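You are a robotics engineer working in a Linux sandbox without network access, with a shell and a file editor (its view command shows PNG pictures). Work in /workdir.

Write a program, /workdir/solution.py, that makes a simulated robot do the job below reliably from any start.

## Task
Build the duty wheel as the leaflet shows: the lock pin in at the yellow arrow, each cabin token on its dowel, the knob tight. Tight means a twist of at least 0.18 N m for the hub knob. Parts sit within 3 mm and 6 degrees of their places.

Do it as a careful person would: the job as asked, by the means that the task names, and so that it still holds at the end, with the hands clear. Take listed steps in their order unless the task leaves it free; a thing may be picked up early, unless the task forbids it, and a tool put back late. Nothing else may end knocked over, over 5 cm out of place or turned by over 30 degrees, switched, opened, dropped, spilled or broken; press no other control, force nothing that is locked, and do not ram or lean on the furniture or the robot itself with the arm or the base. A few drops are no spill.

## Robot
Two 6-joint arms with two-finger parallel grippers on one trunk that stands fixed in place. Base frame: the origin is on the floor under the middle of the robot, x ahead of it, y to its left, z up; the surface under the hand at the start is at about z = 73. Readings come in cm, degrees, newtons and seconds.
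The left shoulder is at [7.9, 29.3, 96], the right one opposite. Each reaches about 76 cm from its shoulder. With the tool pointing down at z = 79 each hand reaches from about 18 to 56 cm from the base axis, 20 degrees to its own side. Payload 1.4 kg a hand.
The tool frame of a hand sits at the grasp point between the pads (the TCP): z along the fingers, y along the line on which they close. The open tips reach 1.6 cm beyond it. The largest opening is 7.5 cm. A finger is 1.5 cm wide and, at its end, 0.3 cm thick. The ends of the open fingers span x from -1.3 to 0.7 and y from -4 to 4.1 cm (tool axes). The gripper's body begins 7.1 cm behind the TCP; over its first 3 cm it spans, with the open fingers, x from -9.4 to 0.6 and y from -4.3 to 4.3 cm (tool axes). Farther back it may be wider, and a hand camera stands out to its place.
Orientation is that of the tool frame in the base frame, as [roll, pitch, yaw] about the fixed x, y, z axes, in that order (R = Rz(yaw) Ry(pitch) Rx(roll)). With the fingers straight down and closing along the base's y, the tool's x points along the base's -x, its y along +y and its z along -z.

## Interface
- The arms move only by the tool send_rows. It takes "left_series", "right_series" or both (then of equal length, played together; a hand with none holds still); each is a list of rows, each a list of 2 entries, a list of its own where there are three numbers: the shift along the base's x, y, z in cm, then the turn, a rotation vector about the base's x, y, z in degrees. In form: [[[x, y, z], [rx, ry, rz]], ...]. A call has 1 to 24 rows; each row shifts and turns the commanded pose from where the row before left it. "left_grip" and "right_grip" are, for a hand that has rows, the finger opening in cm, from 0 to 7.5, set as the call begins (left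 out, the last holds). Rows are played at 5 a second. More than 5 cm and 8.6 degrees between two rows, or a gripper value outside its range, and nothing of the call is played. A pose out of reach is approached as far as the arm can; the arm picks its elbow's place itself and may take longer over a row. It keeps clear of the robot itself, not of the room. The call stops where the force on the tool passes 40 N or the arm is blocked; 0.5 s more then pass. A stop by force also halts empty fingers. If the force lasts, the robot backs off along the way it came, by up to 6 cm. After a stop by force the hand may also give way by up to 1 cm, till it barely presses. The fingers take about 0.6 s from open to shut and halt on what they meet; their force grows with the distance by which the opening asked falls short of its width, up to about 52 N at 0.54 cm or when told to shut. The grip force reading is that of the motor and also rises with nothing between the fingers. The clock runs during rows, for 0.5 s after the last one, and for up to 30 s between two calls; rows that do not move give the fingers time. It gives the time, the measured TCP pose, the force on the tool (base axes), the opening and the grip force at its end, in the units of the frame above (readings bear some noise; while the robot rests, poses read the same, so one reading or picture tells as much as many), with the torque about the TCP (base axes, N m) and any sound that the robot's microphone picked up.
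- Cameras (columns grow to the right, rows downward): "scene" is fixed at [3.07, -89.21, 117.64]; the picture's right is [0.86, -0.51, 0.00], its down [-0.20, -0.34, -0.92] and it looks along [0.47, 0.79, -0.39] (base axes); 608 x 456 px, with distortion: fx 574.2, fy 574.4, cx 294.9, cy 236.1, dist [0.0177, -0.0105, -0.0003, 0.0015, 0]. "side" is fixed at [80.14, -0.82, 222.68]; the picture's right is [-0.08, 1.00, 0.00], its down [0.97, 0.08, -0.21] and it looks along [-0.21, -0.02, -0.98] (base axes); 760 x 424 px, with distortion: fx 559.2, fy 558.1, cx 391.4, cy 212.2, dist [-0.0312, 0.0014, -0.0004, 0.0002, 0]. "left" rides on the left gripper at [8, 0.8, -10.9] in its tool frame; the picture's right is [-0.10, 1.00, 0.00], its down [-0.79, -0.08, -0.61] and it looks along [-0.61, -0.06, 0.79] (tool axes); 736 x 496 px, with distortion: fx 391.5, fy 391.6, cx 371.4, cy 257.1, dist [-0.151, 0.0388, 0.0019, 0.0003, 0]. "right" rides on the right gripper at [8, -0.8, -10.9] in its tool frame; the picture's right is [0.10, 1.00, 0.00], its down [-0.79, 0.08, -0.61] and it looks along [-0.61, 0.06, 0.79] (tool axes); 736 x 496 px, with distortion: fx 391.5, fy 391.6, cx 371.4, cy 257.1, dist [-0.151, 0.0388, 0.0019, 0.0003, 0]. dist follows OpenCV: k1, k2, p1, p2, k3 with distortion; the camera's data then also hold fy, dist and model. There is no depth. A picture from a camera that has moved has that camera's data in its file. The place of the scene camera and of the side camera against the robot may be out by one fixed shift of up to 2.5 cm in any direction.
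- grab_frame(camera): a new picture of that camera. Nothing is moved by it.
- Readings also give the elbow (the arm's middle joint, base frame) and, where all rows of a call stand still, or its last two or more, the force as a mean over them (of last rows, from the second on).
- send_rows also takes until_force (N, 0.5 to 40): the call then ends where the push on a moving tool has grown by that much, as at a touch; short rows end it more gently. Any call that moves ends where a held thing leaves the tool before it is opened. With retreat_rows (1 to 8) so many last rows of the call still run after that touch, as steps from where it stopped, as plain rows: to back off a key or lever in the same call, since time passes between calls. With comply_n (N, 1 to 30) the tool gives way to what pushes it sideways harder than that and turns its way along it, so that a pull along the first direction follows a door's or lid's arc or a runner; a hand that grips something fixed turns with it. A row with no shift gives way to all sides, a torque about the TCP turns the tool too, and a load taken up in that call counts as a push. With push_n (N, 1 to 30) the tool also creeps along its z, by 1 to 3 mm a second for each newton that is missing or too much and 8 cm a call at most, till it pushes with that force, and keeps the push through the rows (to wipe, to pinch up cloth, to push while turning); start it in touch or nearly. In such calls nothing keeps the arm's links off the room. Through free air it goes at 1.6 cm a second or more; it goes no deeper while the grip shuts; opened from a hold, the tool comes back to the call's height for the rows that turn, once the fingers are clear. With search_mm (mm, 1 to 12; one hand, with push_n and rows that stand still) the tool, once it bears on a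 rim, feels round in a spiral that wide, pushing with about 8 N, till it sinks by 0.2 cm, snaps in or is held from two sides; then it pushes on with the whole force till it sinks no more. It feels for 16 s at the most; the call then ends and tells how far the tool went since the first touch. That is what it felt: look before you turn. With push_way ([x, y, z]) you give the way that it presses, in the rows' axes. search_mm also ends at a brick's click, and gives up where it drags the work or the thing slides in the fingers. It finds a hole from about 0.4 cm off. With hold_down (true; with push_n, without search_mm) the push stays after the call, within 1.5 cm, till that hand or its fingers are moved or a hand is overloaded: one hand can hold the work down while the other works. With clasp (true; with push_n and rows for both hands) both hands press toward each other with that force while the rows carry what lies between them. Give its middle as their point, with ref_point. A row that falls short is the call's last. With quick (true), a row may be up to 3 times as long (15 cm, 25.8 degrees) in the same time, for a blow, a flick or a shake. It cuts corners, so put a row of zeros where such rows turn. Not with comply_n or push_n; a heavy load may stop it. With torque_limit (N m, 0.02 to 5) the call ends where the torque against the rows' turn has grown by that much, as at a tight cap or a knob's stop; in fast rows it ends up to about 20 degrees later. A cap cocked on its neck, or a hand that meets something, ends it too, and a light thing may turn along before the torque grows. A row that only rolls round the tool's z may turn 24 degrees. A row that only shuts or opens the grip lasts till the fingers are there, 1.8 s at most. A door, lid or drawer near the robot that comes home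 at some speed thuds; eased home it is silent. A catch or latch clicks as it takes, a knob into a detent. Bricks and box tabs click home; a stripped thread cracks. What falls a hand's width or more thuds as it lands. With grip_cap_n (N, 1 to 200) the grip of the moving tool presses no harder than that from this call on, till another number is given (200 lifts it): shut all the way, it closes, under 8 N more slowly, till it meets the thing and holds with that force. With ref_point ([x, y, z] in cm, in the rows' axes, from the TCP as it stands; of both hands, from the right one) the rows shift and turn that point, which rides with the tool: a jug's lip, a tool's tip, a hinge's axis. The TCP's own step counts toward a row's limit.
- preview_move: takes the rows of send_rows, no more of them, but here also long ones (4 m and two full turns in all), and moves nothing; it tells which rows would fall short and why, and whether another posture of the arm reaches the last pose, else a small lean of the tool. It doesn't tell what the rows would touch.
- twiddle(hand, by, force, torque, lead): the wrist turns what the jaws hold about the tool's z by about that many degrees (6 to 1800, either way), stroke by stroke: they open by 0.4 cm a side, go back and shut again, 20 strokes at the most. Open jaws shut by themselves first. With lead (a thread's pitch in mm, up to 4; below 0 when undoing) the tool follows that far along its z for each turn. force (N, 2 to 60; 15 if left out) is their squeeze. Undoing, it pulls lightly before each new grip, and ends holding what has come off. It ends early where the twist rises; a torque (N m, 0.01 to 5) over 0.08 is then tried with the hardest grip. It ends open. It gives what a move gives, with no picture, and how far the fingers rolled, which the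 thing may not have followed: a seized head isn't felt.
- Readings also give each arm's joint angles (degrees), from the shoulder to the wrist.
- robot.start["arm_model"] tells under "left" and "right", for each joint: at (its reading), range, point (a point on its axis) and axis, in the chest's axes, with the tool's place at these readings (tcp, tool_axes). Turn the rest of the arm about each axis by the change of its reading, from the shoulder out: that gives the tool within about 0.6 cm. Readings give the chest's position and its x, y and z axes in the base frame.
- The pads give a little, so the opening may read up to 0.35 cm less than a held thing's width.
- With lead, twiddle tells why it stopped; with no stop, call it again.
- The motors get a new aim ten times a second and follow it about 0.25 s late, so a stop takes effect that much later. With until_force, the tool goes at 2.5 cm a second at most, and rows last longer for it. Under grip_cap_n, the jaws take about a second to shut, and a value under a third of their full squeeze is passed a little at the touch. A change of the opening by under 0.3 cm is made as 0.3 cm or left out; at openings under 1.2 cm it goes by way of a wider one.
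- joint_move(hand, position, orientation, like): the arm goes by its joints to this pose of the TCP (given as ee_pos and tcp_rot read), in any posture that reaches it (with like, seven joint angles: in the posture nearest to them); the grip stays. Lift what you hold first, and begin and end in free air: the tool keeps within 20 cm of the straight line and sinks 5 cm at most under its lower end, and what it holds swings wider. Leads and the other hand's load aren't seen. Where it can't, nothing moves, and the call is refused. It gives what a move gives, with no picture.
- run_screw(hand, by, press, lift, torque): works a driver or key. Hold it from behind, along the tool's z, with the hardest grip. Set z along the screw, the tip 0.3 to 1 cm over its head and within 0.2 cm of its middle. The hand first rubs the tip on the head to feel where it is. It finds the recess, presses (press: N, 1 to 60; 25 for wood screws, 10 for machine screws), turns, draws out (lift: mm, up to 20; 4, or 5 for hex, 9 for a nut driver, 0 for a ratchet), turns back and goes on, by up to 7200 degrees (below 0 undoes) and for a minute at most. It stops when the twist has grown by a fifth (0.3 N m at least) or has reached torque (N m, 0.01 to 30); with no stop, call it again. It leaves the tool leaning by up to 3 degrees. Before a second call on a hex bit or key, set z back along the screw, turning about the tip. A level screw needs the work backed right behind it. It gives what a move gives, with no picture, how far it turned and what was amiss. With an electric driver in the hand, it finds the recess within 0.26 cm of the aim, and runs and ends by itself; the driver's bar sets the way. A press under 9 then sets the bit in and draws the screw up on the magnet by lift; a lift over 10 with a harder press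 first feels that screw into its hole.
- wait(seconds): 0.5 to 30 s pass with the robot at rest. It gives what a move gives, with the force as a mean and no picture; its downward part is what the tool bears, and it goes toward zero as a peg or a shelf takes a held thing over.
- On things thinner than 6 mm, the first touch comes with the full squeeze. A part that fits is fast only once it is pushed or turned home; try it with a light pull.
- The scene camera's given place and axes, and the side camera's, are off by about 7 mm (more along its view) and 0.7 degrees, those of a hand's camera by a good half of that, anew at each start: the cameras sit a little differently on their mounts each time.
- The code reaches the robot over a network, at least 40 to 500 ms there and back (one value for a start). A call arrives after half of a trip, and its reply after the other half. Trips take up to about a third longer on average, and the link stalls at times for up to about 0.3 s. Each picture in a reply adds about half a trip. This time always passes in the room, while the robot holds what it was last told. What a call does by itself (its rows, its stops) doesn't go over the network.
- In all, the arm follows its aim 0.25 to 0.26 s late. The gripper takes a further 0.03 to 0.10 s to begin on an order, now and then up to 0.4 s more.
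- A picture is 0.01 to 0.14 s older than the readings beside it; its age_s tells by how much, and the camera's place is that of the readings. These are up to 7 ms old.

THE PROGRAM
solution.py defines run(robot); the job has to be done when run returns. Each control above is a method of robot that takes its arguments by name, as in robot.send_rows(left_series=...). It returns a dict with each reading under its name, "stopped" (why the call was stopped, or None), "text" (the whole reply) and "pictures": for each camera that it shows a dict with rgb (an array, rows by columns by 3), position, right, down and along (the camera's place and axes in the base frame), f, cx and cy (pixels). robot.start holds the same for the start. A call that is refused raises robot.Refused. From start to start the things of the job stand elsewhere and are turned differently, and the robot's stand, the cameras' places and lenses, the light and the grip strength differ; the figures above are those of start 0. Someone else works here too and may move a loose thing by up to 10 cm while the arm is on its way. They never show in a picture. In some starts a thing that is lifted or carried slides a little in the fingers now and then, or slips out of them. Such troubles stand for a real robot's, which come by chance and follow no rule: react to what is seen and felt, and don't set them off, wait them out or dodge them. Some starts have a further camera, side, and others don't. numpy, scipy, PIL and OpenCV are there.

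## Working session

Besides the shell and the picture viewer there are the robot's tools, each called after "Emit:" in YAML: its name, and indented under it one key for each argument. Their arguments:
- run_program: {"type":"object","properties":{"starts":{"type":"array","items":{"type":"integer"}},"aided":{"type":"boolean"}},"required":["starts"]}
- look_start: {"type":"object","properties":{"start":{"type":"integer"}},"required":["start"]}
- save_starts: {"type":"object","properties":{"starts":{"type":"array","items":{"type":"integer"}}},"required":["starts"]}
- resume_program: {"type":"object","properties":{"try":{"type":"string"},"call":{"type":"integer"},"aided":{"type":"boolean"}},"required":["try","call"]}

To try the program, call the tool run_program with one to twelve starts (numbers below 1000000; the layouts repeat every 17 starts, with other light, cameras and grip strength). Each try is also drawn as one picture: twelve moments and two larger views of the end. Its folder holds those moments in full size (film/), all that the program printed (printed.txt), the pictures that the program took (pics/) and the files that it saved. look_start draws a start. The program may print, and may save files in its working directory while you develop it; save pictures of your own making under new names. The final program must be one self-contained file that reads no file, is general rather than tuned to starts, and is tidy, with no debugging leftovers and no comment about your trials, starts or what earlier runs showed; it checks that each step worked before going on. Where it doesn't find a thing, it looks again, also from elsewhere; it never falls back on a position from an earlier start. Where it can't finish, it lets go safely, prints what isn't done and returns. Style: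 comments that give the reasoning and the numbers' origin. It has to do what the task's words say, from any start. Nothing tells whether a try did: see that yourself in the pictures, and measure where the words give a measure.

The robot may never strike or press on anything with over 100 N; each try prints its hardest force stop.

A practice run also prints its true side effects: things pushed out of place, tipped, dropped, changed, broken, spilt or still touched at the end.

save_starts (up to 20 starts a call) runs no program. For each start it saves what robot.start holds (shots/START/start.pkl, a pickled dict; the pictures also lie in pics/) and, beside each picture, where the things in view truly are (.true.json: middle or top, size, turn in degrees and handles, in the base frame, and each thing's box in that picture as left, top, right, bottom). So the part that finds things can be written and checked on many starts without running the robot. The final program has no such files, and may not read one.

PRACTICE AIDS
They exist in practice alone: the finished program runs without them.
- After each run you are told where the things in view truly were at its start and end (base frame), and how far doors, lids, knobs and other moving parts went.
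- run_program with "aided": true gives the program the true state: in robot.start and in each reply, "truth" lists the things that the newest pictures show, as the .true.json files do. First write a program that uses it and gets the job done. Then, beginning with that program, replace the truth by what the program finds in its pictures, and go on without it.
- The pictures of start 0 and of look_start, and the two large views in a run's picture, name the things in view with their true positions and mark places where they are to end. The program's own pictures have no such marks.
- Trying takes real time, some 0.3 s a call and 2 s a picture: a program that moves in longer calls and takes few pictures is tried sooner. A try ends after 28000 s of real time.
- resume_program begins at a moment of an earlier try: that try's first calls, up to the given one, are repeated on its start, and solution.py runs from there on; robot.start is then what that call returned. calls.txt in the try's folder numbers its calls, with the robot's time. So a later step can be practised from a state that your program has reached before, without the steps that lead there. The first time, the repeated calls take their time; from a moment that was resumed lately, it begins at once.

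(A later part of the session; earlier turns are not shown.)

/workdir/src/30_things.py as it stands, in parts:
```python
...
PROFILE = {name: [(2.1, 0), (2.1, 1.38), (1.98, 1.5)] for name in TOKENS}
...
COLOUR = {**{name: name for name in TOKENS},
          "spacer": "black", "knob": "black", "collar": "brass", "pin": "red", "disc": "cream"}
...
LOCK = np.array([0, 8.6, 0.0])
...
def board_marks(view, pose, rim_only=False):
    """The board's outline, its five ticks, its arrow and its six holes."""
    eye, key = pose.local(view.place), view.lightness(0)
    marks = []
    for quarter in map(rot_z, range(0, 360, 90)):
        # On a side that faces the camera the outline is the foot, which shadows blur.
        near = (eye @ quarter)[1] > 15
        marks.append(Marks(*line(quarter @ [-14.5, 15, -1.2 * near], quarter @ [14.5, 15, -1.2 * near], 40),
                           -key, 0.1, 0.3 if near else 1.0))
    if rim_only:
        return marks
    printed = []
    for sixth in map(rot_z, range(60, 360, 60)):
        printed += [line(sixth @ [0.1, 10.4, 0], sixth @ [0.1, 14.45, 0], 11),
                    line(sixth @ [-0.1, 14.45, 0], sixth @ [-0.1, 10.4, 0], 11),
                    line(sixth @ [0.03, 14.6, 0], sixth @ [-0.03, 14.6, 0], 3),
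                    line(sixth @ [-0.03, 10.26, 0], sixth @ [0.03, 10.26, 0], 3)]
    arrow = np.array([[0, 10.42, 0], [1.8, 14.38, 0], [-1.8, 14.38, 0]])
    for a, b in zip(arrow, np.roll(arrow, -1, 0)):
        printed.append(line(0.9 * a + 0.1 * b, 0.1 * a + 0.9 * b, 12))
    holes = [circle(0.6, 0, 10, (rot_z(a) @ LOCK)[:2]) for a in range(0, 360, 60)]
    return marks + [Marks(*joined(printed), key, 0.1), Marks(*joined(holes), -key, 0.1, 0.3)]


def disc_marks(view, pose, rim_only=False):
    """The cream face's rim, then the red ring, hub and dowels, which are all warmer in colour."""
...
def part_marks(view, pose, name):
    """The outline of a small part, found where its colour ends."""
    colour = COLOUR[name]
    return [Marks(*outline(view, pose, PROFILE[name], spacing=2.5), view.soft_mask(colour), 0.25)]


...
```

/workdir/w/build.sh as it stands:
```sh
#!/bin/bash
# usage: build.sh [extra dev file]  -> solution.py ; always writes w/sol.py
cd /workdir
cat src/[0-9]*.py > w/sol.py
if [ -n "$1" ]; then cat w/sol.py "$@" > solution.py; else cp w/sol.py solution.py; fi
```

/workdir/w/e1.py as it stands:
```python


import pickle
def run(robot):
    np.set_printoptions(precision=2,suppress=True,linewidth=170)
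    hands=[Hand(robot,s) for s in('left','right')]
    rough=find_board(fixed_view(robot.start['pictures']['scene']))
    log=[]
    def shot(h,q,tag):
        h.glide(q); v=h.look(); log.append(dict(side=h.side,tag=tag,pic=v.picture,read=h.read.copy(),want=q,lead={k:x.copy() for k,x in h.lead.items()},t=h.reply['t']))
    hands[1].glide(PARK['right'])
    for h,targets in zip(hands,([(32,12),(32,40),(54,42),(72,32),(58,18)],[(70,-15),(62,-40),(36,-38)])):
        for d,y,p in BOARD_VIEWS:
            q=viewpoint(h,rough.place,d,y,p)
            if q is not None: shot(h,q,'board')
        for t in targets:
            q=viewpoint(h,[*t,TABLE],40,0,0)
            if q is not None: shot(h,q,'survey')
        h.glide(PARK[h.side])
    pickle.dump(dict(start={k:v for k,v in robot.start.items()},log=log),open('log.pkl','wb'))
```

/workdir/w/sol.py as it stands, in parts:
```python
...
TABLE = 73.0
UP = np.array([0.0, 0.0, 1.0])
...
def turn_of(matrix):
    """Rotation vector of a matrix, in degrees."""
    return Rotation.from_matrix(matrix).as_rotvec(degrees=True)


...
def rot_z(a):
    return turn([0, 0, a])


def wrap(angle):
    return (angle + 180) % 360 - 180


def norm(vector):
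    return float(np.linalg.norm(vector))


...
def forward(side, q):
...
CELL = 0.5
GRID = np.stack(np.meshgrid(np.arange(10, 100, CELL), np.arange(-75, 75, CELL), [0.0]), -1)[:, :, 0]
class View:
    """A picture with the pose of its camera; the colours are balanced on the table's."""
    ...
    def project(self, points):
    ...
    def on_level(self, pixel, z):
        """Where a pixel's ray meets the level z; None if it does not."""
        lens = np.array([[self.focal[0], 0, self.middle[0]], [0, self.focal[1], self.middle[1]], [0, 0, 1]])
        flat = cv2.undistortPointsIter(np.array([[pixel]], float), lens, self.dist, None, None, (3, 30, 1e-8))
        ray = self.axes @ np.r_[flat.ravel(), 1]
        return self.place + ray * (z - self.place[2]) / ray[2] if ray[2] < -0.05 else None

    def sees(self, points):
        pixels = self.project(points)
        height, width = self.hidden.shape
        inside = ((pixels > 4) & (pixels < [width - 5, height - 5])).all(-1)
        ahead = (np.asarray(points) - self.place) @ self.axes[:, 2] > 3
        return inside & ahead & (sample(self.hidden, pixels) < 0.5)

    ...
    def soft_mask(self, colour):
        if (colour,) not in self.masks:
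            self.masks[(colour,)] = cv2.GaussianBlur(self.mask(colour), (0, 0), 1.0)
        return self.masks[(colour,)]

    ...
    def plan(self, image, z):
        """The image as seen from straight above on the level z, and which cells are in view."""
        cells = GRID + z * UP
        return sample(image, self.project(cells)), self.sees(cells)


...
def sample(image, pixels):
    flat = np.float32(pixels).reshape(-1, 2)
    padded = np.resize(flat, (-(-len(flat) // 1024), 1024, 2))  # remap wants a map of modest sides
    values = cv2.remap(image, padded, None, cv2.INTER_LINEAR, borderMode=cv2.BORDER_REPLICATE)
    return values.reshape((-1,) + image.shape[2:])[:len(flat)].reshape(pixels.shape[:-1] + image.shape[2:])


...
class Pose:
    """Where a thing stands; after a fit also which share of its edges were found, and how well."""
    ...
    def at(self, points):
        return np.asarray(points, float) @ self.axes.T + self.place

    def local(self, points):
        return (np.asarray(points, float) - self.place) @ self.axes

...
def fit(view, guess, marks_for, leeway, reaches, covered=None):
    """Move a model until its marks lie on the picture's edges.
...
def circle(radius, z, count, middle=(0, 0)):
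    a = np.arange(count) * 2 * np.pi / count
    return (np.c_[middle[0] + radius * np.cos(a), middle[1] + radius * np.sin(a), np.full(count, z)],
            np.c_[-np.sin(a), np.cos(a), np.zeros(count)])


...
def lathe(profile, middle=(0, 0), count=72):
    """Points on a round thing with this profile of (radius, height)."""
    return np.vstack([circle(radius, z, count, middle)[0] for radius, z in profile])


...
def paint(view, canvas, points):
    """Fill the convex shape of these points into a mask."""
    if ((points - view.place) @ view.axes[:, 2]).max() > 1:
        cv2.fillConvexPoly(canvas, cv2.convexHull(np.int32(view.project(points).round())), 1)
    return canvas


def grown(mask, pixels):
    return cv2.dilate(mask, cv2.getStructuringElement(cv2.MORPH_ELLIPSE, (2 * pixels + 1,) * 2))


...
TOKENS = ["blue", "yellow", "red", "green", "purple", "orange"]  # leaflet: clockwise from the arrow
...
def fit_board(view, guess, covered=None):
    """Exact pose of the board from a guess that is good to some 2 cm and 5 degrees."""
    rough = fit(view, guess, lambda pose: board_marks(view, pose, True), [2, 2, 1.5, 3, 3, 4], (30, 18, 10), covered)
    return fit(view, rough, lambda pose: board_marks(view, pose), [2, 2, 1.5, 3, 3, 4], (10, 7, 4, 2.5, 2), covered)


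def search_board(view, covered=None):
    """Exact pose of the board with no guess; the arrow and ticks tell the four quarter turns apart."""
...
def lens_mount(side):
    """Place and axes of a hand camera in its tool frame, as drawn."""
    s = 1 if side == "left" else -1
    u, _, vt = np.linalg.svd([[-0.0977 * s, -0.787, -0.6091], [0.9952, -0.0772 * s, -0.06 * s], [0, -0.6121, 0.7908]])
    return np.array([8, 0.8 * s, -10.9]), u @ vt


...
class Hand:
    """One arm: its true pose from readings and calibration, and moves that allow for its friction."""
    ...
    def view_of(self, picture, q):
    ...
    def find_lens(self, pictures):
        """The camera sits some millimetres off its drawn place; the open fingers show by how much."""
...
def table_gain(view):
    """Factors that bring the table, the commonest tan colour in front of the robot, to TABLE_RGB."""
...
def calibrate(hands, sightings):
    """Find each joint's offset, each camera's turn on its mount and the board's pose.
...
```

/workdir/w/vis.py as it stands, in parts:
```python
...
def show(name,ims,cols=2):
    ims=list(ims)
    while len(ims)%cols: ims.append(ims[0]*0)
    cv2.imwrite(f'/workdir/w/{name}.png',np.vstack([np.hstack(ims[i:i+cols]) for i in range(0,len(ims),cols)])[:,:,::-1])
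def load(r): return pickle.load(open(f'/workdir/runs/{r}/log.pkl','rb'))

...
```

Emit:
run_program:
  starts: [1,2,4,7,9,12]

```text
start 1: the program ran to its end; ended at 66 s after 43 calls; force stops 0; side effects: none; picture: runs/009_start1/film.png
truly, at the start (base frame, cm): duty board middle [52.7, 2.6, 76.2], turned -91.0 degrees; spacer ring middle [73.7, 32.6, 73.4], turned 6.0 degrees; brass collar middle [32.5, 27.2, 73.4], turned 87.0 degrees; dowel disc middle [37.3, -33.7, 74.2], turned 74.0 degrees; lock pin middle [55.0, -27.4, 75.7], turned 79.0 degrees; blue cabin token middle [21.6, 30.7, 73.7], turned 139.0 degrees; yellow cabin token middle [47.1, 24.9, 73.7], turned -80.0 degrees; red cabin token middle [42.8, 41.1, 73.7], turned 168.0 degrees; green cabin token middle [31.4, 12.2, 73.7], turned -136.0 degrees; purple cabin token middle [65.3, 41.0, 73.7], turned 123.0 degrees; orange cabin token middle [54.9, 23.6, 73.7], turned -94.0 degrees; hub knob middle [57.0, 48.8, 74.1], turned -147.0 degrees; pin holder middle [62.5, -18.0, 74.6], turned -90.0 degrees
truly, at the end (base frame, cm): duty board middle [52.7, 2.6, 76.2], turned -91.0 degrees; spacer ring middle [73.7, 32.6, 73.4], turned 6.0 degrees; brass collar middle [32.5, 27.2, 73.4], turned 87.0 degrees; dowel disc middle [37.3, -33.7, 74.2], turned 74.0 degrees; lock pin middle [55.0, -27.4, 75.7], turned 79.0 degrees; blue cabin token middle [21.6, 30.7, 73.7], turned 139.0 degrees; yellow cabin token middle [47.1, 24.9, 73.7], turned -80.0 degrees; red cabin token middle [42.8, 41.1, 73.7], turned 168.0 degrees; green cabin token middle [31.4, 12.2, 73.7], turned -136.0 degrees; purple cabin token middle [65.3, 41.0, 73.7], turned 123.0 degrees; orange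 cabin token middle [54.9, 23.6, 73.7], turned -94.0 degrees; hub knob middle [57.0, 48.8, 74.1], turned -147.0 degrees; pin holder middle [62.5, -18.0, 74.6], turned -90.0 degrees

start 2: the program ran to its end; ended at 72 s after 43 calls; force stops 0; side effects: none; picture: runs/009_start2/film.png
truly, at the start (base frame, cm): duty board middle [52.5, -6.0, 76.2], turned -90.0 degrees; spacer ring middle [57.6, 21.3, 73.4], turned 173.0 degrees; brass collar middle [64.7, 15.9, 73.4], turned 176.0 degrees; dowel disc middle [42.9, -39.9, 74.2], turned -119.0 degrees; lock pin middle [62.4, -23.4, 75.7], turned -3.0 degrees; blue cabin token middle [27.0, 21.1, 73.7], turned 122.0 degrees; yellow cabin token middle [48.7, 17.1, 73.7], turned -90.0 degrees; red cabin token middle [24.7, 31.1, 73.7], turned -136.0 degrees; green cabin token middle [30.1, 11.8, 73.7], turned -118.0 degrees; purple cabin token middle [51.7, 37.3, 73.7], turned -148.0 degrees; orange cabin token middle [39.4, 30.6, 73.7], turned 54.0 degrees; hub knob middle [61.9, 37.4, 74.1], turned -34.0 degrees; pin holder middle [62.5, -28.0, 74.6], turned -90.0 degrees
truly, at the end (base frame, cm): duty board middle [52.5, -6.0, 76.2], turned -90.0 degrees; spacer ring middle [57.6, 21.3, 73.4], turned 173.0 degrees; brass collar middle [64.7, 15.9, 73.4], turned 176.0 degrees; dowel disc middle [42.9, -39.9, 74.2], turned -119.0 degrees; lock pin middle [62.4, -23.4, 75.7], turned -3.0 degrees; blue cabin token middle [27.0, 21.1, 73.7], turned 122.0 degrees; yellow cabin token middle [48.7, 17.1, 73.7], turned -90.0 degrees; red cabin token middle [24.7, 31.1, 73.7], turned -136.0 degrees; green cabin token middle [30.1, 11.8, 73.7], turned -118.0 degrees; purple cabin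 token middle [51.7, 37.3, 73.7], turned -148.0 degrees; orange cabin token middle [39.4, 30.6, 73.7], turned 54.0 degrees; hub knob middle [61.9, 37.4, 74.1], turned -34.0 degrees; pin holder middle [62.5, -28.0, 74.6], turned -90.0 degrees

start 4: the program ran to its end; ended at 65 s after 43 calls; force stops 0; side effects: none; picture: runs/009_start4/film.png
truly, at the start (base frame, cm): duty board middle [52.5, -11.0, 76.2], turned -90.0 degrees; spacer ring middle [62.3, 9.9, 73.4], turned 177.0 degrees; brass collar middle [41.1, 20.0, 73.4], turned -9.0 degrees; dowel disc middle [35.2, -45.3, 74.2], turned 116.0 degrees; lock pin middle [68.7, -30.3, 75.7], turned -55.0 degrees; blue cabin token middle [24.9, 11.3, 73.7], turned 95.0 degrees; yellow cabin token middle [48.6, 9.6, 73.7], turned 76.0 degrees; red cabin token middle [41.5, 33.3, 73.7], turned -17.0 degrees; green cabin token middle [32.9, 4.5, 73.7], turned 46.0 degrees; purple cabin token middle [62.1, 27.6, 73.7], turned 92.0 degrees; orange cabin token middle [55.5, 9.4, 73.7], turned -101.0 degrees; hub knob middle [57.0, 20.6, 74.1], turned 128.0 degrees; pin holder middle [62.5, -33.0, 74.6], turned -90.0 degrees
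truly, at the end (base frame, cm): duty board middle [52.5, -11.0, 76.2], turned -90.0 degrees; spacer ring middle [62.3, 9.9, 73.4], turned 177.0 degrees; brass collar middle [41.1, 20.0, 73.4], turned -9.0 degrees; dowel disc middle [35.2, -45.3, 74.2], turned 116.0 degrees; lock pin middle [68.7, -30.3, 75.7], turned -55.0 degrees; blue cabin token middle [24.9, 11.3, 73.7], turned 95.0 degrees; yellow cabin token middle [48.6, 9.6, 73.7], turned 76.0 degrees; red cabin token middle [41.5, 33.3, 73.7], turned -17.0 degrees; green cabin token middle [32.9, 4.5, 73.7], turned 46.0 degrees; purple cabin token middle [62.1, 27.6, 73.7], turned 92.0 degrees; orange cabin token middle [55.5, 9.4, 73.7], turned -101.0 degrees; hub knob middle [57.0, 20.6, 74.1], turned 128.0 degrees; pin holder middle [62.5, -33.0, 74.6], turned -90.0 degrees

start 7: the program ran to its end; ended at 65 s after 43 calls; force stops 0; side effects: none; picture: runs/009_start7/film.png
truly, at the start (base frame, cm): duty board middle [47.7, 5.2, 76.2], turned -1.0 degrees; spacer ring middle [61.4, 30.1, 73.4], turned 75.0 degrees; brass collar middle [40.0, 27.4, 73.4], turned 3.0 degrees; dowel disc middle [27.6, -29.8, 74.2], turned 31.0 degrees; lock pin middle [56.9, -17.4, 75.7], turned 80.0 degrees; blue cabin token middle [39.1, 38.2, 73.7], turned -91.0 degrees; yellow cabin token middle [47.3, 26.2, 73.7], turned -97.0 degrees; red cabin token middle [37.9, 46.9, 73.7], turned 121.0 degrees; green cabin token middle [26.4, 23.6, 73.7], turned -66.0 degrees; purple cabin token middle [49.1, 49.1, 73.7], turned -73.0 degrees; orange cabin token middle [51.1, 37.4, 73.7], turned -102.0 degrees; hub knob middle [56.5, 45.4, 74.1], turned 49.0 degrees; pin holder middle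 [62.5, -18.0, 74.6], turned -90.0 degrees
truly, at the end (base frame, cm): duty board middle [47.7, 5.2, 76.2], turned -1.0 degrees; spacer ring middle [61.4, 30.1, 73.4], turned 75.0 degrees; brass collar middle [40.0, 27.4, 73.4], turned 3.0 degrees; dowel disc middle [27.6, -29.8, 74.2], turned 31.0 degrees; lock pin middle [56.9, -17.4, 75.7], turned 80.0 degrees; blue cabin token middle [39.1, 38.2, 73.7], turned -91.0 degrees; yellow cabin token middle [47.3, 26.2, 73.7], turned -97.0 degrees; red cabin token middle [37.9, 46.9, 73.7], turned 121.0 degrees; green cabin token middle [26.4, 23.6, 73.7], turned -66.0 degrees; orange cabin token middle [51.1, 37.4, 73.7], turned -102.0 degrees; hub knob middle [56.5, 45.4, 74.1], turned 49.0 degrees; pin holder middle [62.5, -18.0, 74.6], turned -90.0 degrees

start 9: the program ran to its end; ended at 63 s after 43 calls; force stops 0; side effects: none; picture: runs/009_start9/film.png
truly, at the start (base frame, cm): duty board middle [52.4, -1.6, 76.2], turned -88.0 degrees; spacer ring middle [56.2, 26.1, 73.4], turned 134.0 degrees; brass collar middle [66.7, 19.3, 73.4], turned -75.0 degrees; dowel disc middle [35.8, -35.4, 74.2], turned 102.0 degrees; lock pin middle [59.5, -26.4, 76.3], turned -15.0 degrees; blue cabin token middle [31.2, 24.0, 73.7], turned -81.0 degrees; yellow cabin token middle [46.2, 21.7, 73.7], turned 117.0 degrees; red cabin token middle [20.9, 38.7, 73.7], turned -81.0 degrees; green cabin token middle [24.1, 4.8, 73.7], turned -141.0 degrees; purple cabin token middle [56.1, 40.2, 73.7], turned -147.0 degrees; orange cabin token middle [43.2, 30.1, 73.7], turned -40.0 degrees; hub knob middle [64.7, 26.8, 74.1], turned -92.0 degrees; pin holder middle [55.7, -25.1, 74.6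], turned -69.0 degrees
truly, at the end (base frame, cm): duty board middle [52.4, -1.6, 76.2], turned -88.0 degrees; spacer ring middle [56.2, 26.1, 73.4], turned 134.0 degrees; brass collar middle [66.7, 19.3, 73.4], turned -75.0 degrees; dowel disc middle [35.8, -35.4, 74.2], turned 102.0 degrees; lock pin middle [59.5, -26.4, 76.3], turned -15.0 degrees; blue cabin token middle [31.2, 24.0, 73.7], turned -81.0 degrees; yellow cabin token middle [46.2, 21.7, 73.7], turned 117.0 degrees; red cabin token middle [20.9, 38.7, 73.7], turned -81.0 degrees; green cabin token middle [24.1, 4.8, 73.7], turned -141.0 degrees; purple cabin token middle [56.1, 40.2, 73.7], turned -147.0 degrees; orange cabin token middle [43.2, 30.1, 73.7], turned -40.0 degrees; hub knob middle [64.7, 26.8, 74.1], turned -92.0 degrees; pin holder middle [55.7, -25.1, 74.6], turned -69.0 degrees

start 12: the program ran to its end; ended at 68 s after 43 calls; force stops 0; side effects: none; picture: runs/009_start12/film.png
truly, at the start (base frame, cm): duty board middle [49.2, -0.1, 76.2], turned -4.0 degrees; spacer ring middle [63.3, 28.0, 73.4], turned -83.0 degrees; brass collar middle [59.6, 20.3, 73.4], turned -110.0 degrees; dowel disc middle [41.9, -33.0, 74.2], turned -24.0 degrees; lock pin middle [60.8, -25.8, 76.3], turned -94.0 degrees; blue cabin token middle [32.6, 20.5, 73.7], turned -73.0 degrees; yellow cabin token middle [52.1, 20.4, 73.7], turned 32.0 degrees; red cabin token middle [25.7, 36.7, 73.7], turned -46.0 degrees; green cabin token middle [36.2, 30.9, 73.7], turned 25.0 degrees; purple cabin token middle [47.3, 45.2, 73.7], turned 168.0 degrees; orange cabin token middle [50.6, 31.2, 73.7], turned -60.0 degrees; hub knob middle [56.4, 38.9, 74.1], turned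 156.0 degrees; pin holder middle [60.8, -25.8, 74.6], turned -94.0 degrees
truly, at the end (base frame, cm): duty board middle [49.2, -0.1, 76.2], turned -4.0 degrees; spacer ring middle [63.3, 28.0, 73.4], turned -83.0 degrees; brass collar middle [59.6, 20.3, 73.4], turned -110.0 degrees; dowel disc middle [41.9, -33.0, 74.2], turned -24.0 degrees; lock pin middle [60.8, -25.8, 76.3], turned -94.0 degrees; blue cabin token middle [32.6, 20.5, 73.7], turned -73.0 degrees; yellow cabin token middle [52.1, 20.4, 73.7], turned 32.0 degrees; red cabin token middle [25.7, 36.7, 73.7], turned -46.0 degrees; green cabin token middle [36.2, 30.9, 73.7], turned 25.0 degrees; purple cabin token middle [47.3, 45.2, 73.7], turned 168.0 degrees; orange cabin token middle [50.6, 31.2, 73.7], turned -60.0 degrees; hub knob middle [56.4, 38.9, 74.1], turned 156.0 degrees; pin holder middle [60.8, -25.8, 74.6], turned -94.0 degrees
```

```bash
cd /workdir/w; cat > off.py <<'E'
import pickle,json,time,sys,glob
from sol import *
from vis import show
np.set_printoptions(precision=2,suppress=True,linewidth=190)
class R: pass
NAMES={'duty board':'board','spacer ring':'spacer','brass collar':'collar','dowel disc':'disc','lock pin':'pin','hub knob':'knob','pin holder':'holder',**{f'{c} cabin token':c for c in TOKENS}}
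def truth(s):
    T={}
    for f in glob.glob(f'/workdir/shots/{s%17}/pics/*.true.json'):
        for t in json.load(open(f))['things']: T[NAMES[t['name']]]=t
    return T
def overlay(v,poses,k=1):
    im=cv2.resize(np.uint8(v.rgb.clip(0,255)),None,fx=k,fy=k,interpolation=cv2.INTER_CUBIC)
    cs,_=cv2.findContours(np.uint8(cv2.resize(v.hidden,None,fx=k,fy=k)>.5),cv2.RETR_LIST,cv2.CHAIN_APPROX_NONE); cv2.drawContours(im,cs,-1,(255,255,0),1)
    for q in poses:
        if q is None or not hasattr(q,'rows'): continue
        for r,m in zip(q.rows,q.miss): cv2.circle(im,tuple(np.int32((r[3:5]+.5)*k).tolist()),1,(0,255,0) if r[7] and abs(m)<1.2 else (255,0,0) if r[7] else (0,0,255),-1)
    return im
def cal(run,verbose=False):
    D=pickle.load(open(f'/workdir/runs/{run}/log.pkl','rb')); r=R(); r.start=D['start']
    H={s:Hand(r,s) for s in('left','right')}; S=[]; ims=[]
    for s,h in H.items():
        L=[l for l in D['log'] if l['side']==s]
        h.find_lens([l['pic'] for l in L]); h.gain=np.median([table_gain(View(l['pic'],*(lambda t:(t.at(h.lens_place),t.axes@h.lens_axes))(Pose(*forward(s,l['read']))))) for l in L],axis=0)
        g=None
        for l in L:
            if l['tag']!='board': continue
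            v=h.view_of(l['pic'],l['read']); b=search_board(v) if g is None else fit_board(v,g)
            if verbose: print(s,None if b is None else (b.place,round(b.yaw,1),round(b.lean,1),round(b.share,2),b.count))
            ims.append(overlay(v,[b]))
            if b is not None and b.share>.6:
                g=b; S.append((h,l['read'],Pose(v.tool.local(b.place),v.tool.axes.T@b.axes)))
    board,res=calibrate(list(H.values()),S)
    return D,H,board,res,ims
E
cat > t11.py <<'E'
from off import *
for s in (1,2,4,7,9,12):
    t=time.time(); D,H,b,res,ims=cal(f'009_start{s}',s==2); T=truth(s)
    print(s,len(res),'board err',b.place[:2]-T['board']['centre'][:2],round(wrap(b.yaw-T['board']['yaw']),1),'rms',(res*[.1,.1,.1,.2,.2,.2]).std(0),round(time.time()-t,1))
    for h in H.values(): print('   ',h.offsets,h.lens_place-lens_mount(h.side)[0],turn_of(h.lens_axes@lens_mount(h.side)[1].T))
    if s==2: show('a',[ims[i] for i in(0,2,5,6,7,10)],2)
for l in D['log']: print(l['side'],l['t'],l['read']-l['want'])
print(l['lead'])
E
python t11.py
```

```text
Traceback (most recent call last):
  File "/workdir/w/t11.py", line 3, in <module>
    t=time.time(); D,H,b,res,ims=cal(f'009_start{s}',s==2); T=truth(s)
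                                 ~~~^^^^^^^^^^^^^^^^^^^^^^
  File "/workdir/w/off.py", line 33, in cal
    board,res=calibrate(list(H.values()),S)
              ~~~~~~~~~^^^^^^^^^^^^^^^^^^^^
  File "/workdir/w/sol.py", line 744, in calibrate
    hand, read, seen = sightings[0]
                       ~~~~~~~~~^^^
IndexError: list index out of range
```

View /workdir/w/a.png

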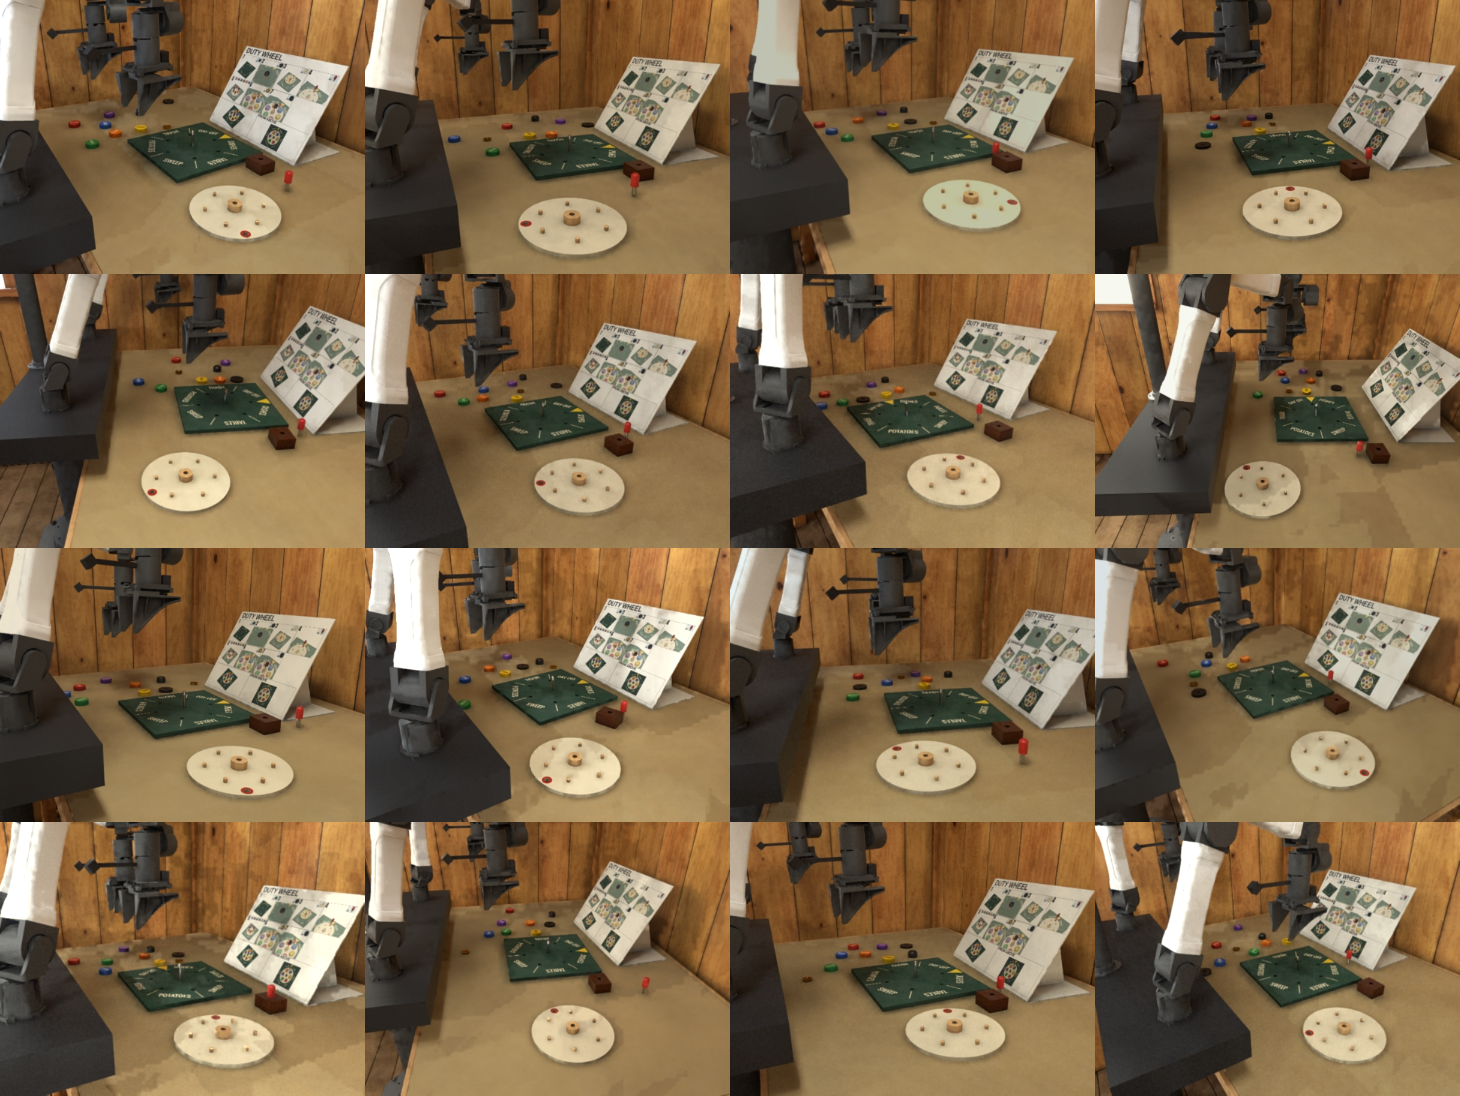

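```bash
cd /workdir; sed -i 's/                           -key, 0.1, 0.3 if near else 1.0))/                           key, 0.1, 0.3 if near else 1.0))/' src/30_things.py; w/build.sh w/e1.py; cd w; python t11.py
```

```text
1 12 board err [-0.25  0.2 ] 0.3 rms [0.07 0.11 0.09 0.1  0.1  0.12] 1.6
    [ 0.33 -0.21  1.12  0.61  0.64  2.39] [-0.09 -0.22  0.45] [-0.16 -0.09 -0.07]
    [ 0.38  0.27  0.27  0.46 -0.75  2.34] [ 0.1  -0.31 -0.26] [ 0.07 -0.22  0.04]
left (array([51.71, -7.33, 74.42]), -89.6, 3.9, 0.96, 280)
left (array([52.11, -6.8 , 74.03]), -89.6, 3.5, 0.99, 261)
left (array([52.33, -6.57, 74.56]), -89.3, 3.9, 0.99, 255)
left (array([51.98, -6.8 , 75.08]), -89.2, 3.7, 0.99, 309)
left (array([52.02, -6.88, 74.81]), -89.9, 3.7, 0.97, 288)
left (array([51.99, -7.26, 74.34]), -90.4, 3.5, 0.99, 303)
right (array([53.68, -5.19, 74.82]), -90.3, 2.7, 0.97, 283)
right (array([53.27, -5.39, 74.41]), -90.5, 2.2, 0.98, 261)
right (array([53.29, -5.03, 74.58]), -90.1, 2.6, 0.96, 237)
right (array([53.56, -5.08, 75.12]), -90.0, 3.1, 0.98, 252)
right (array([53.37, -5.14, 75.16]), -90.9, 2.8, 0.98, 252)
right (array([53.77, -5.59, 75.31]), -91.1, 2.3, 1.0, 328)
2 12 board err [-0.28 -0.37] -0.7 rms [0.08 0.11 0.12 0.08 0.07 0.24] 1.6
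    [-1.42 -0.3   1.01 -0.71  2.99 -1.23] [-0.37  0.06 -0.31] [-0.64  0.2  -0.1 ]
    [-1.38 -0.13  0.99  1.42  1.53  0.91] [-0.37  0.64  1.01] [0.14 0.15 0.09]
4 12 board err [ 0.29 -0.53] -0.4 rms [0.08 0.1  0.08 0.09 0.11 0.16] 1.6
    [ 0.32  0.11  0.66 -0.92 -0.86  1.76] [-0.55  0.49  0.66] [-0.05  0.06 -0.17]
    [-0.65 -0.35  0.9  -0.27 -0.43 -0.68] [-0.54 -0.39  0.17] [-0.2  -0.12  0.04]
7 12 board err [-0.48 -0.53] -0.3 rms [0.05 0.07 0.09 0.15 0.07 0.18] 1.6
    [-1.16 -0.49  1.38 -0.42  1.53  0.09] [-0.32 -0.2   0.85] [-0.32  0.49 -0.02]
    [-0.73  0.12  1.12  1.48 -0.99  0.23] [-0.28  0.13  0.36] [-0.07 -0.18 -0.14]
9 12 board err [-0.1  -0.38] -0.2 rms [0.07 0.11 0.09 0.13 0.08 0.16] 1.6
    [-1.34 -0.15  0.67 -0.91  1.4  -4.69] [-0.15 -0.02  0.44] [-0.18 -0.3   0.12]
    [-0.25 -0.31  1.05  0.28 -1.05  1.1 ] [ 0.97  0.09 -0.  ] [-0.24 -0.1   0.02]
12 12 board err [0.3  0.07] 0.3 rms [0.07 0.1  0.08 0.07 0.1  0.19] 1.6
    [ 0.16 -0.07  0.95 -0.91 -0.24 -4.1 ] [ 0.18 -0.29 -0.37] [0.28 0.11 0.03]
    [-0.36 -0.42  1.03 -0.97  0.71  0.37] [ 0.51 -0.2  -0.58] [0.08 0.35 0.13]
left 5.8 [-0.01  0.67 -1.1   0.06 -0.64  0.23]
left 9.0 [ 0.05  0.04 -0.96  0.6   0.16 -0.3 ]
left 12.1 [-0.11 -0.46 -0.04  0.32 -0.46 -0.06]
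left 15.5 [ 0.07  1.02 -1.97  0.98 -0.19 -0.41]
left 18.2 [ 0.22  0.37 -0.33  0.58  0.15 -0.23]
left 21.2 [ 0.29 -0.55  0.27 -0.25  0.16 -0.15]
left 24.1 [ 0.08 -0.12  0.79 -0.46 -0.19  0.03]
left 27.4 [-0.42  0.38 -0.8  -0.41  1.23  1.12]
left 30.1 [-0.25 -0.47  0.78 -0.5   0.09  0.32]
left 32.7 [ 0.11 -0.67  0.65  0.13 -0.27 -0.06]
left 35.3 [ 0.1  -0.24  0.55 -0.11 -0.5   0.26]
right 41.5 [-0.14 -0.33  0.22  0.2   0.69 -0.08]
right 44.6 [ 0.14  0.5  -1.33  0.86  0.4  -0.2 ]
right 47.8 [ 0.04 -0.51 -0.56  0.1  -0.41  0.11]
right 50.9 [ 0.08  0.91 -0.64 -0.01 -0.34 -0.26]
right 53.7 [-0.25 -0.26  0.79 -0.07  0.04  0.25]
right 56.7 [ 0.47 -1.12 -0.03  0.46 -0.1  -0.37]
right 59.8 [-0.35 -0.22  0.77 -0.74 -0.02  0.3 ]
right 62.7 [ 0.02  0.06  0.28 -0.27  0.33 -0.41]
right 65.6 [-0.01 -0.06 -0.52  0.84 -0.08 -0.05]
{1: array([0.5 , 1.63, 1.07, 1.24, 1.1 , 0.88]), -1: array([0.4 , 1.59, 1.3 , 1.36, 0.89, 0.98])}
```

```bash
cd /workdir; cat >> src/30_things.py <<'E'


def silhouette(view, pose, profile, middle=(0, 0)):
    return paint(view, np.zeros_like(view.hidden), pose.at(lathe(profile, middle, 24)))


def likeness(view, pose, name):
    """From 0 to 1: how well the part's colour fills its outline and stops there."""
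    inside = silhouette(view, pose, PROFILE[name])
    band = grown(inside, 5) - grown(inside, 2)
    free, colour = 1 - view.hidden, view.mask(COLOUR[name])
    whole = view.sees(pose.at(lathe(PROFILE[name], count=24))).mean()
    if whole < 0.5 or not (band * free).any():
        return 0.0
    filled = (colour * inside * free).sum() / max((inside * free).sum(), 1)
    spilt = (colour * band * free).sum() / (band * free).sum()
    return float(min(filled / 0.6, 1) * (1 - spilt) * pose.share * min(whole / 0.8, 1))  # lettering takes up to 40 %


def fit_part(view, guess, name, leeway=1.0, reaches=(8, 5, 3, 2)):
    """A part that stands on the table, whose height the arm knows to 2 mm."""
    pose = fit(view, guess, lambda pose: part_marks(view, pose, name), [leeway, leeway, 0.2, 0.3, 0.3, 1], reaches)
    pose.score = likeness(view, pose, name)
    return pose


def spot_parts(view, name):
    """All patches that could be this part standing on the table, best first."""
    mask = np.uint8(view.mask(COLOUR[name]) * (1 - view.hidden))
    mask = cv2.morphologyEx(cv2.morphologyEx(mask, cv2.MORPH_OPEN, np.ones((2, 2))), cv2.MORPH_CLOSE, np.ones((5, 5)))
    _, _, stats, middles = cv2.connectedComponentsWithStats(mask)
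    height = (PROFILE[name][0][1] + PROFILE[name][-1][1]) / 2
    found = []
    for area, middle in zip(stats[1:, cv2.CC_STAT_AREA], middles[1:]):
        place = view.on_level(middle, TABLE + height) if area > 40 else None
        if place is not None and on_table(place):
            guess = Pose(place - height * UP)
            if 0.3 < area / max(silhouette(view, guess, PROFILE[name]).sum(), 1) < 2.2:
                found.append(fit_part(view, guess, name))
    return sorted(found, key=lambda pose: -pose.score)


def on_table(place):
    """Within the stretch that the arms can work on."""
    return 14 < place[0] < 88 and abs(place[1]) < 66


def fit_disc(view, guess, leeway=(2, 2, 0.3, 0.5, 0.5, 5), covered=None):
    rough = fit(view, guess, lambda pose: disc_marks(view, pose, True), leeway, (25, 12, 6), covered)
    return fit(view, rough, lambda pose: disc_marks(view, pose), leeway, (8, 5, 3, 2), covered)


def spot_disc(view, level=TABLE):
    """The disc as a cream circle, turned to where its rim shows the red ring."""
    cream, seen = view.plan(view.mask("cream"), level + 0.8)
    steps = np.arange(-13, 13.1, CELL)
    radius = np.hypot(*np.meshgrid(steps, steps))
    template = np.float32(1.0 * (radius < 10) - 1.0 * (radius > 10) * (radius < 13))
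    match = cv2.filter2D(np.float32((2 * cream - 1) * seen), -1, template, borderType=cv2.BORDER_CONSTANT)
    _, score, _, (column, row) = cv2.minMaxLoc(match)
    if score * CELL ** 2 < 230:  # a whole disc scores about 500 cm^2
        return None
    rough = fit(view, Pose(GRID[row, column] + level * UP), lambda pose: disc_marks(view, pose, True),
                [2, 2, 0.3, 0.5, 0.5, 1], (20, 10, 5, 3))
    ring = circle(0.82, 0.8, 16, LOCK[:2])[0]
    yaws = np.arange(0, 360, 1.5)
    redness = [sample(view.soft_mask("red"), view.project(rough.at(ring @ rot_z(a).T))).mean() for a in yaws]
    if max(redness) < 0.3:
        return None
    pose = fit_disc(view, Pose(rough.place, rough.axes @ rot_z(yaws[np.argmax(redness)])))
    pose.score = pose.share
    return pose
E
w/build.sh w/e1.py; cd w; cat > t12.py <<'E'
from off import *
for s in (1,2,4,7,9,12):
    D,H,b,res,ims=cal(f'009_start{s}'); T=truth(s); t=time.time(); ims=[]; out={n:[] for n in PROFILE}
    for i,l in enumerate(D['log']):
        h=H[l['side']]; v=h.view_of(l['pic'],l['read']+h.offsets); P=[]
        for n in PROFILE:
            c=[p for p in [spot_disc(v)] if p] if n=='disc' else spot_parts(v,n)
            for p in c:
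                if p.score>.3: out[n].append((i,p)); P.append(p)
        if l['tag']=='survey': ims.append(overlay(v,P))
    print('start',s,round(time.time()-t,1))
    for n,c in out.items():
        e=lambda p:p.place[:2]-T[n]['centre'][:2]
        g=[(i,p) for i,p in c if norm(e(p))<2.5]; f=[(i,p) for i,p in c if norm(e(p))>=2.5]
        print(f'  {n:7s}',len(g),np.array(sorted([p.score for i,p in g])[::-1][:5]),np.median([e(p) for i,p in g],axis=0) if g else '',np.std([e(p) for i,p in g],axis=0) if g else '','FALSE' if f else '',[(i,round(p.score,2),p.place[:2].round().tolist()) for i,p in sorted(f,key=lambda x:-x[1].score)[:3]] if f else '')
    if s==1: show('a',[im[:330] for im in ims],2)
E
python t12.py
```

```text
start 1 3.7
  blue    1 [0.85] [-0.41 -0.21] [0. 0.]  
  yellow  10 [1.   0.97 0.96 0.96 0.94] [-0.59  0.25] [0.16 0.31]  
  red     6 [1.   1.   1.   0.98 0.94] [-0.74  0.36] [0.12 0.31]  
  green   5 [1.   1.   1.   0.95 0.95] [-0.54  0.02] [0.13 0.3 ]  
  purple  7 [1.   1.   1.   1.   0.97] [-0.45  0.42] [0.34 0.24]  
  orange  11 [1. 1. 1. 1. 1.] [-0.42  0.33] [0.24 0.26] FALSE [(4, 0.62, [66.0, -23.0]), (0, 0.41, [65.0, -20.0]), (2, 0.38, [65.0, -21.0])]
  spacer  6 [1.   1.   0.96 0.65 0.61] [-0.54  0.45] [0.27 0.55] FALSE [(16, 0.81, [65.0, 41.0]), (1, 0.7, [65.0, 42.0]), (10, 0.61, [65.0, 41.0])]
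  collar  4 [1.   1.   0.94 0.91] [-0.7   0.35] [0.19 0.29] FALSE [(5, 0.63, [55.0, 25.0]), (5, 0.53, [56.0, 24.0]), (12, 0.43, [54.0, 25.0])]
  knob    4 [1.   1.   0.71 0.5 ] [-0.6   0.41] [0.27 0.3 ] FALSE [(7, 0.71, [63.0, 42.0]), (16, 0.64, [64.0, 41.0]), (1, 0.61, [65.0, 41.0])]
  pin     5 [1.  1.  1.  1.  0.9] [ 0.17 -0.26] [0.32 0.21] FALSE [(19, 0.59, [28.0, -32.0])]
  disc    2 [1. 1.] [-0.24 -0.24] [0.24 0.12]  
start 2 3.6
  blue    3 [0.82 0.69 0.58] [-0.18  0.4 ] [0.13 0.19]  
  yellow  10 [1.   0.97 0.96 0.88 0.87] [-0.02 -0.21] [0.24 0.27]  
  red     2 [0.95 0.78] [-0.18  0.48] [0.07 0.02]  
  green   5 [1.   1.   0.95 0.88 0.64] [-0.18  0.14] [0.17 0.28]  
  purple  7 [1.   0.98 0.97 0.97 0.97] [ 0.14 -0.18] [0.26 0.21]  
  orange  4 [1.   0.98 0.96 0.95] [0.12 0.15] [0.23 0.21] FALSE [(10, 0.65, [63.0, -31.0]), (5, 0.62, [65.0, -32.0]), (16, 0.41, [66.0, -28.0])]
  spacer  9 [1.   1.   1.   1.   0.99] [ 0.09 -0.03] [0.3  0.29] FALSE [(12, 0.67, [52.0, 37.0]), (11, 0.67, [52.0, 37.0]), (16, 0.63, [52.0, 37.0])]
  collar  12 [1.   1.   1.   1.   0.97] [ 0.04 -0.38] [0.48 0.39] FALSE [(11, 0.46, [40.0, 31.0]), (11, 0.43, [39.0, 32.0]), (12, 0.35, [49.0, 16.0])]
  knob    8 [1.   0.95 0.88 0.88 0.77] [ 0.16 -0.1 ] [0.26 0.18] FALSE [(12, 0.72, [52.0, 36.0]), (11, 0.72, [51.0, 36.0]), (11, 0.52, [57.0, 20.0])]
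  pin     12 [1. 1. 1. 1. 1.] [-0.42 -0.5 ] [0.31 0.45] FALSE [(18, 0.56, [48.0, -44.0])]
  disc    3 [1.   0.97 0.97] [-0.79 -0.38] [0.5  0.13]  
start 4 3.7
  blue    2 [0.89 0.8 ] [ 0.25 -0.18] [0.11 0.  ]  
  yellow  9 [1.   0.97 0.93 0.92 0.87] [ 0.37 -0.46] [0.4  0.32]  
  red     3 [1.   0.94 0.82] [0.28 0.01] [0.39 0.28] FALSE [(19, 0.47, [72.0, -30.0])]
  green   3 [1.   1.   0.94] [ 0.32 -0.2 ] [0.24 0.14]  
  purple  8 [1.   0.98 0.97 0.97 0.95] [ 0.31 -0.53] [0.21 0.39]  
  orange  12 [1.   1.   1.   1.   0.99] [ 0.42 -0.53] [0.39 0.27] FALSE [(10, 0.71, [63.0, -36.0]), (0, 0.63, [65.0, -37.0]), (4, 0.57, [65.0, -40.0])]
  spacer  12 [1. 1. 1. 1. 1.] [ 0.43 -0.47] [0.43 0.23] FALSE [(11, 0.78, [63.0, 27.0]), (12, 0.65, [63.0, 27.0]), (17, 0.62, [62.0, 26.0])]
  collar  4 [1.   1.   1.   0.98] [ 0.21 -0.29] [0.45 0.34] FALSE [(6, 0.62, [48.0, 9.0]), (7, 0.54, [55.0, 10.0]), (5, 0.46, [56.0, 10.0])]
  knob    10 [1. 1. 1. 1. 1.] [ 0.49 -0.31] [0.41 0.29] FALSE [(11, 0.73, [62.0, 26.0]), (17, 0.72, [62.0, 25.0]), (12, 0.69, [62.0, 26.0])]
  pin     13 [1. 1. 1. 1. 1.] [ 0.46 -0.9 ] [0.51 0.35] FALSE [(19, 0.34, [26.0, -48.0])]
  disc    1 [0.99] [-0.67 -0.55] [0. 0.]  
start 7 3.5
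  blue    6 [1.   0.91 0.91 0.9  0.89] [-0.19 -0.42] [0.15 0.32]  
  yellow  11 [1.   0.97 0.96 0.94 0.93] [-0.29 -0.6 ] [0.1  0.35]  
  red     5 [1.   0.94 0.93 0.93 0.9 ] [-0.01 -0.47] [0.14 0.39] FALSE [(19, 0.45, [58.0, -19.0])]
  green   3 [1.   0.91 0.84] [-0.33 -0.43] [0.14 0.45] FALSE [(16, 0.39, [51.0, 5.0]), (13, 0.35, [59.0, 17.0]), (16, 0.33, [35.0, 18.0])]
  purple  5 [1.   1.   1.   0.73 0.66] [-0.08 -0.79] [0.13 0.57]  
  orange  6 [1.   1.   1.   0.97 0.95] [-0.12 -0.29] [0.14 0.3 ] FALSE [(2, 0.38, [65.0, -22.0]), (0, 0.35, [64.0, -21.0]), (15, 0.35, [67.0, -20.0])]
  spacer  4 [1.   1.   0.71 0.33] [-0.1 -0.4] [0.21 0.32] FALSE [(11, 0.66, [49.0, 48.0]), (12, 0.66, [49.0, 48.0]), (16, 0.65, [56.0, 46.0])]
  collar  8 [1. 1. 1. 1. 1.] [-0.3  -0.42] [0.15 0.32] FALSE [(12, 0.56, [51.0, 38.0]), (5, 0.5, [65.0, -18.0]), (16, 0.49, [47.0, 25.0])]
  knob    6 [0.79 0.72 0.6  0.58 0.43] [ 0.01 -0.44] [0.26 0.38] FALSE [(11, 0.83, [48.0, 47.0]), (12, 0.82, [49.0, 47.0]), (15, 0.55, [49.0, 48.0])]
  pin     12 [1. 1. 1. 1. 1.] [-0.71 -0.88] [0.38 0.34] FALSE [(12, 0.33, [38.0, 39.0]), (16, 0.32, [36.0, 37.0])]
  disc    2 [0.94 0.91] [-1.03 -0.16] [0.2  0.29]  
start 9 3.5
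  blue    4 [0.99 0.93 0.88 0.68] [0.09 0.2 ] [0.12 0.24]  
  yellow  9 [1.   0.97 0.95 0.92 0.92] [ 0.06 -0.34] [0.15 0.35]  
  red     0 []    
  green   3 [1.   0.85 0.64] [-0.01 -0.05] [0.15 0.21] FALSE [(16, 0.33, [51.0, 1.0])]
  purple  7 [0.98 0.96 0.95 0.95 0.92] [ 0.02 -0.36] [0.24 0.34]  
  orange  6 [1.   1.   0.98 0.97 0.94] [ 0.03 -0.19] [0.13 0.32] FALSE [(2, 0.65, [59.0, -29.0]), (5, 0.56, [59.0, -30.0]), (10, 0.54, [57.0, -28.0])]
  spacer  6 [1.   0.96 0.9  0.79 0.78] [ 0.02 -0.2 ] [0.2  0.26] FALSE [(13, 0.56, [56.0, 40.0]), (16, 0.56, [57.0, 40.0]), (10, 0.52, [56.0, 40.0])]
  collar  12 [1. 1. 1. 1. 1.] [ 0.27 -0.35] [0.25 0.31] FALSE [(12, 0.56, [43.0, 32.0]), (13, 0.55, [43.0, 31.0]), (1, 0.53, [86.0, 63.0])]
  knob    9 [0.78 0.71 0.64 0.63 0.62] [ 0.24 -0.34] [0.3  0.46] FALSE [(16, 0.57, [56.0, 39.0]), (7, 0.56, [55.0, 41.0]), (11, 0.54, [55.0, 25.0])]
  pin     12 [1. 1. 1. 1. 1.] [ 0.27 -0.98] [0.26 0.33] FALSE [(19, 0.61, [26.0, -37.0]), (16, 0.39, [23.0, 30.0])]
  disc    2 [1.   0.98] [-0.68 -0.59] [0.2  0.23]  
start 12 2.9
  blue    4 [1.   0.93 0.93 0.89] [0.14 0.43] [0.3  0.32]  
  yellow  11 [1.   1.   0.98 0.96 0.94] [0.26 0.11] [0.34 0.36]  
  red     2 [1.  0.9] [0.17 0.49] [0.42 0.43]  
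  green   5 [1.   1.   0.97 0.83 0.62] [0.16 0.09] [0.31 0.43] FALSE [(16, 0.34, [63.0, 10.0])]
  purple  5 [1. 1. 1. 1. 1.] [ 0.12 -0.  ] [0.32 0.4 ]  
  orange  7 [1.   1.   1.   0.98 0.97] [0.28 0.14] [0.12 0.26] FALSE [(10, 0.54, [60.0, -27.0]), (11, 0.41, [47.0, 63.0]), (15, 0.31, [66.0, -29.0])]
  spacer  0 []   FALSE [(13, 0.53, [48.0, 45.0]), (11, 0.51, [48.0, 45.0]), (16, 0.47, [48.0, 45.0])]
  collar  12 [1. 1. 1. 1. 1.] [0.36 0.31] [0.57 0.44] FALSE [(13, 0.55, [51.0, 33.0]), (11, 0.46, [51.0, 32.0]), (15, 0.43, [52.0, 33.0])]
  knob    4 [0.65 0.58 0.53 0.37] [0.05 0.44] [0.58 0.18] FALSE [(16, 0.55, [47.0, 44.0]), (13, 0.54, [48.0, 44.0]), (11, 0.47, [47.0, 45.0])]
  pin     11 [1. 1. 1. 1. 1.] [ 0.78 -0.28] [0.41 0.53]  
  disc    6 [1.   1.   0.99 0.98 0.97] [0.22 0.07] [0.24 0.16]  
```

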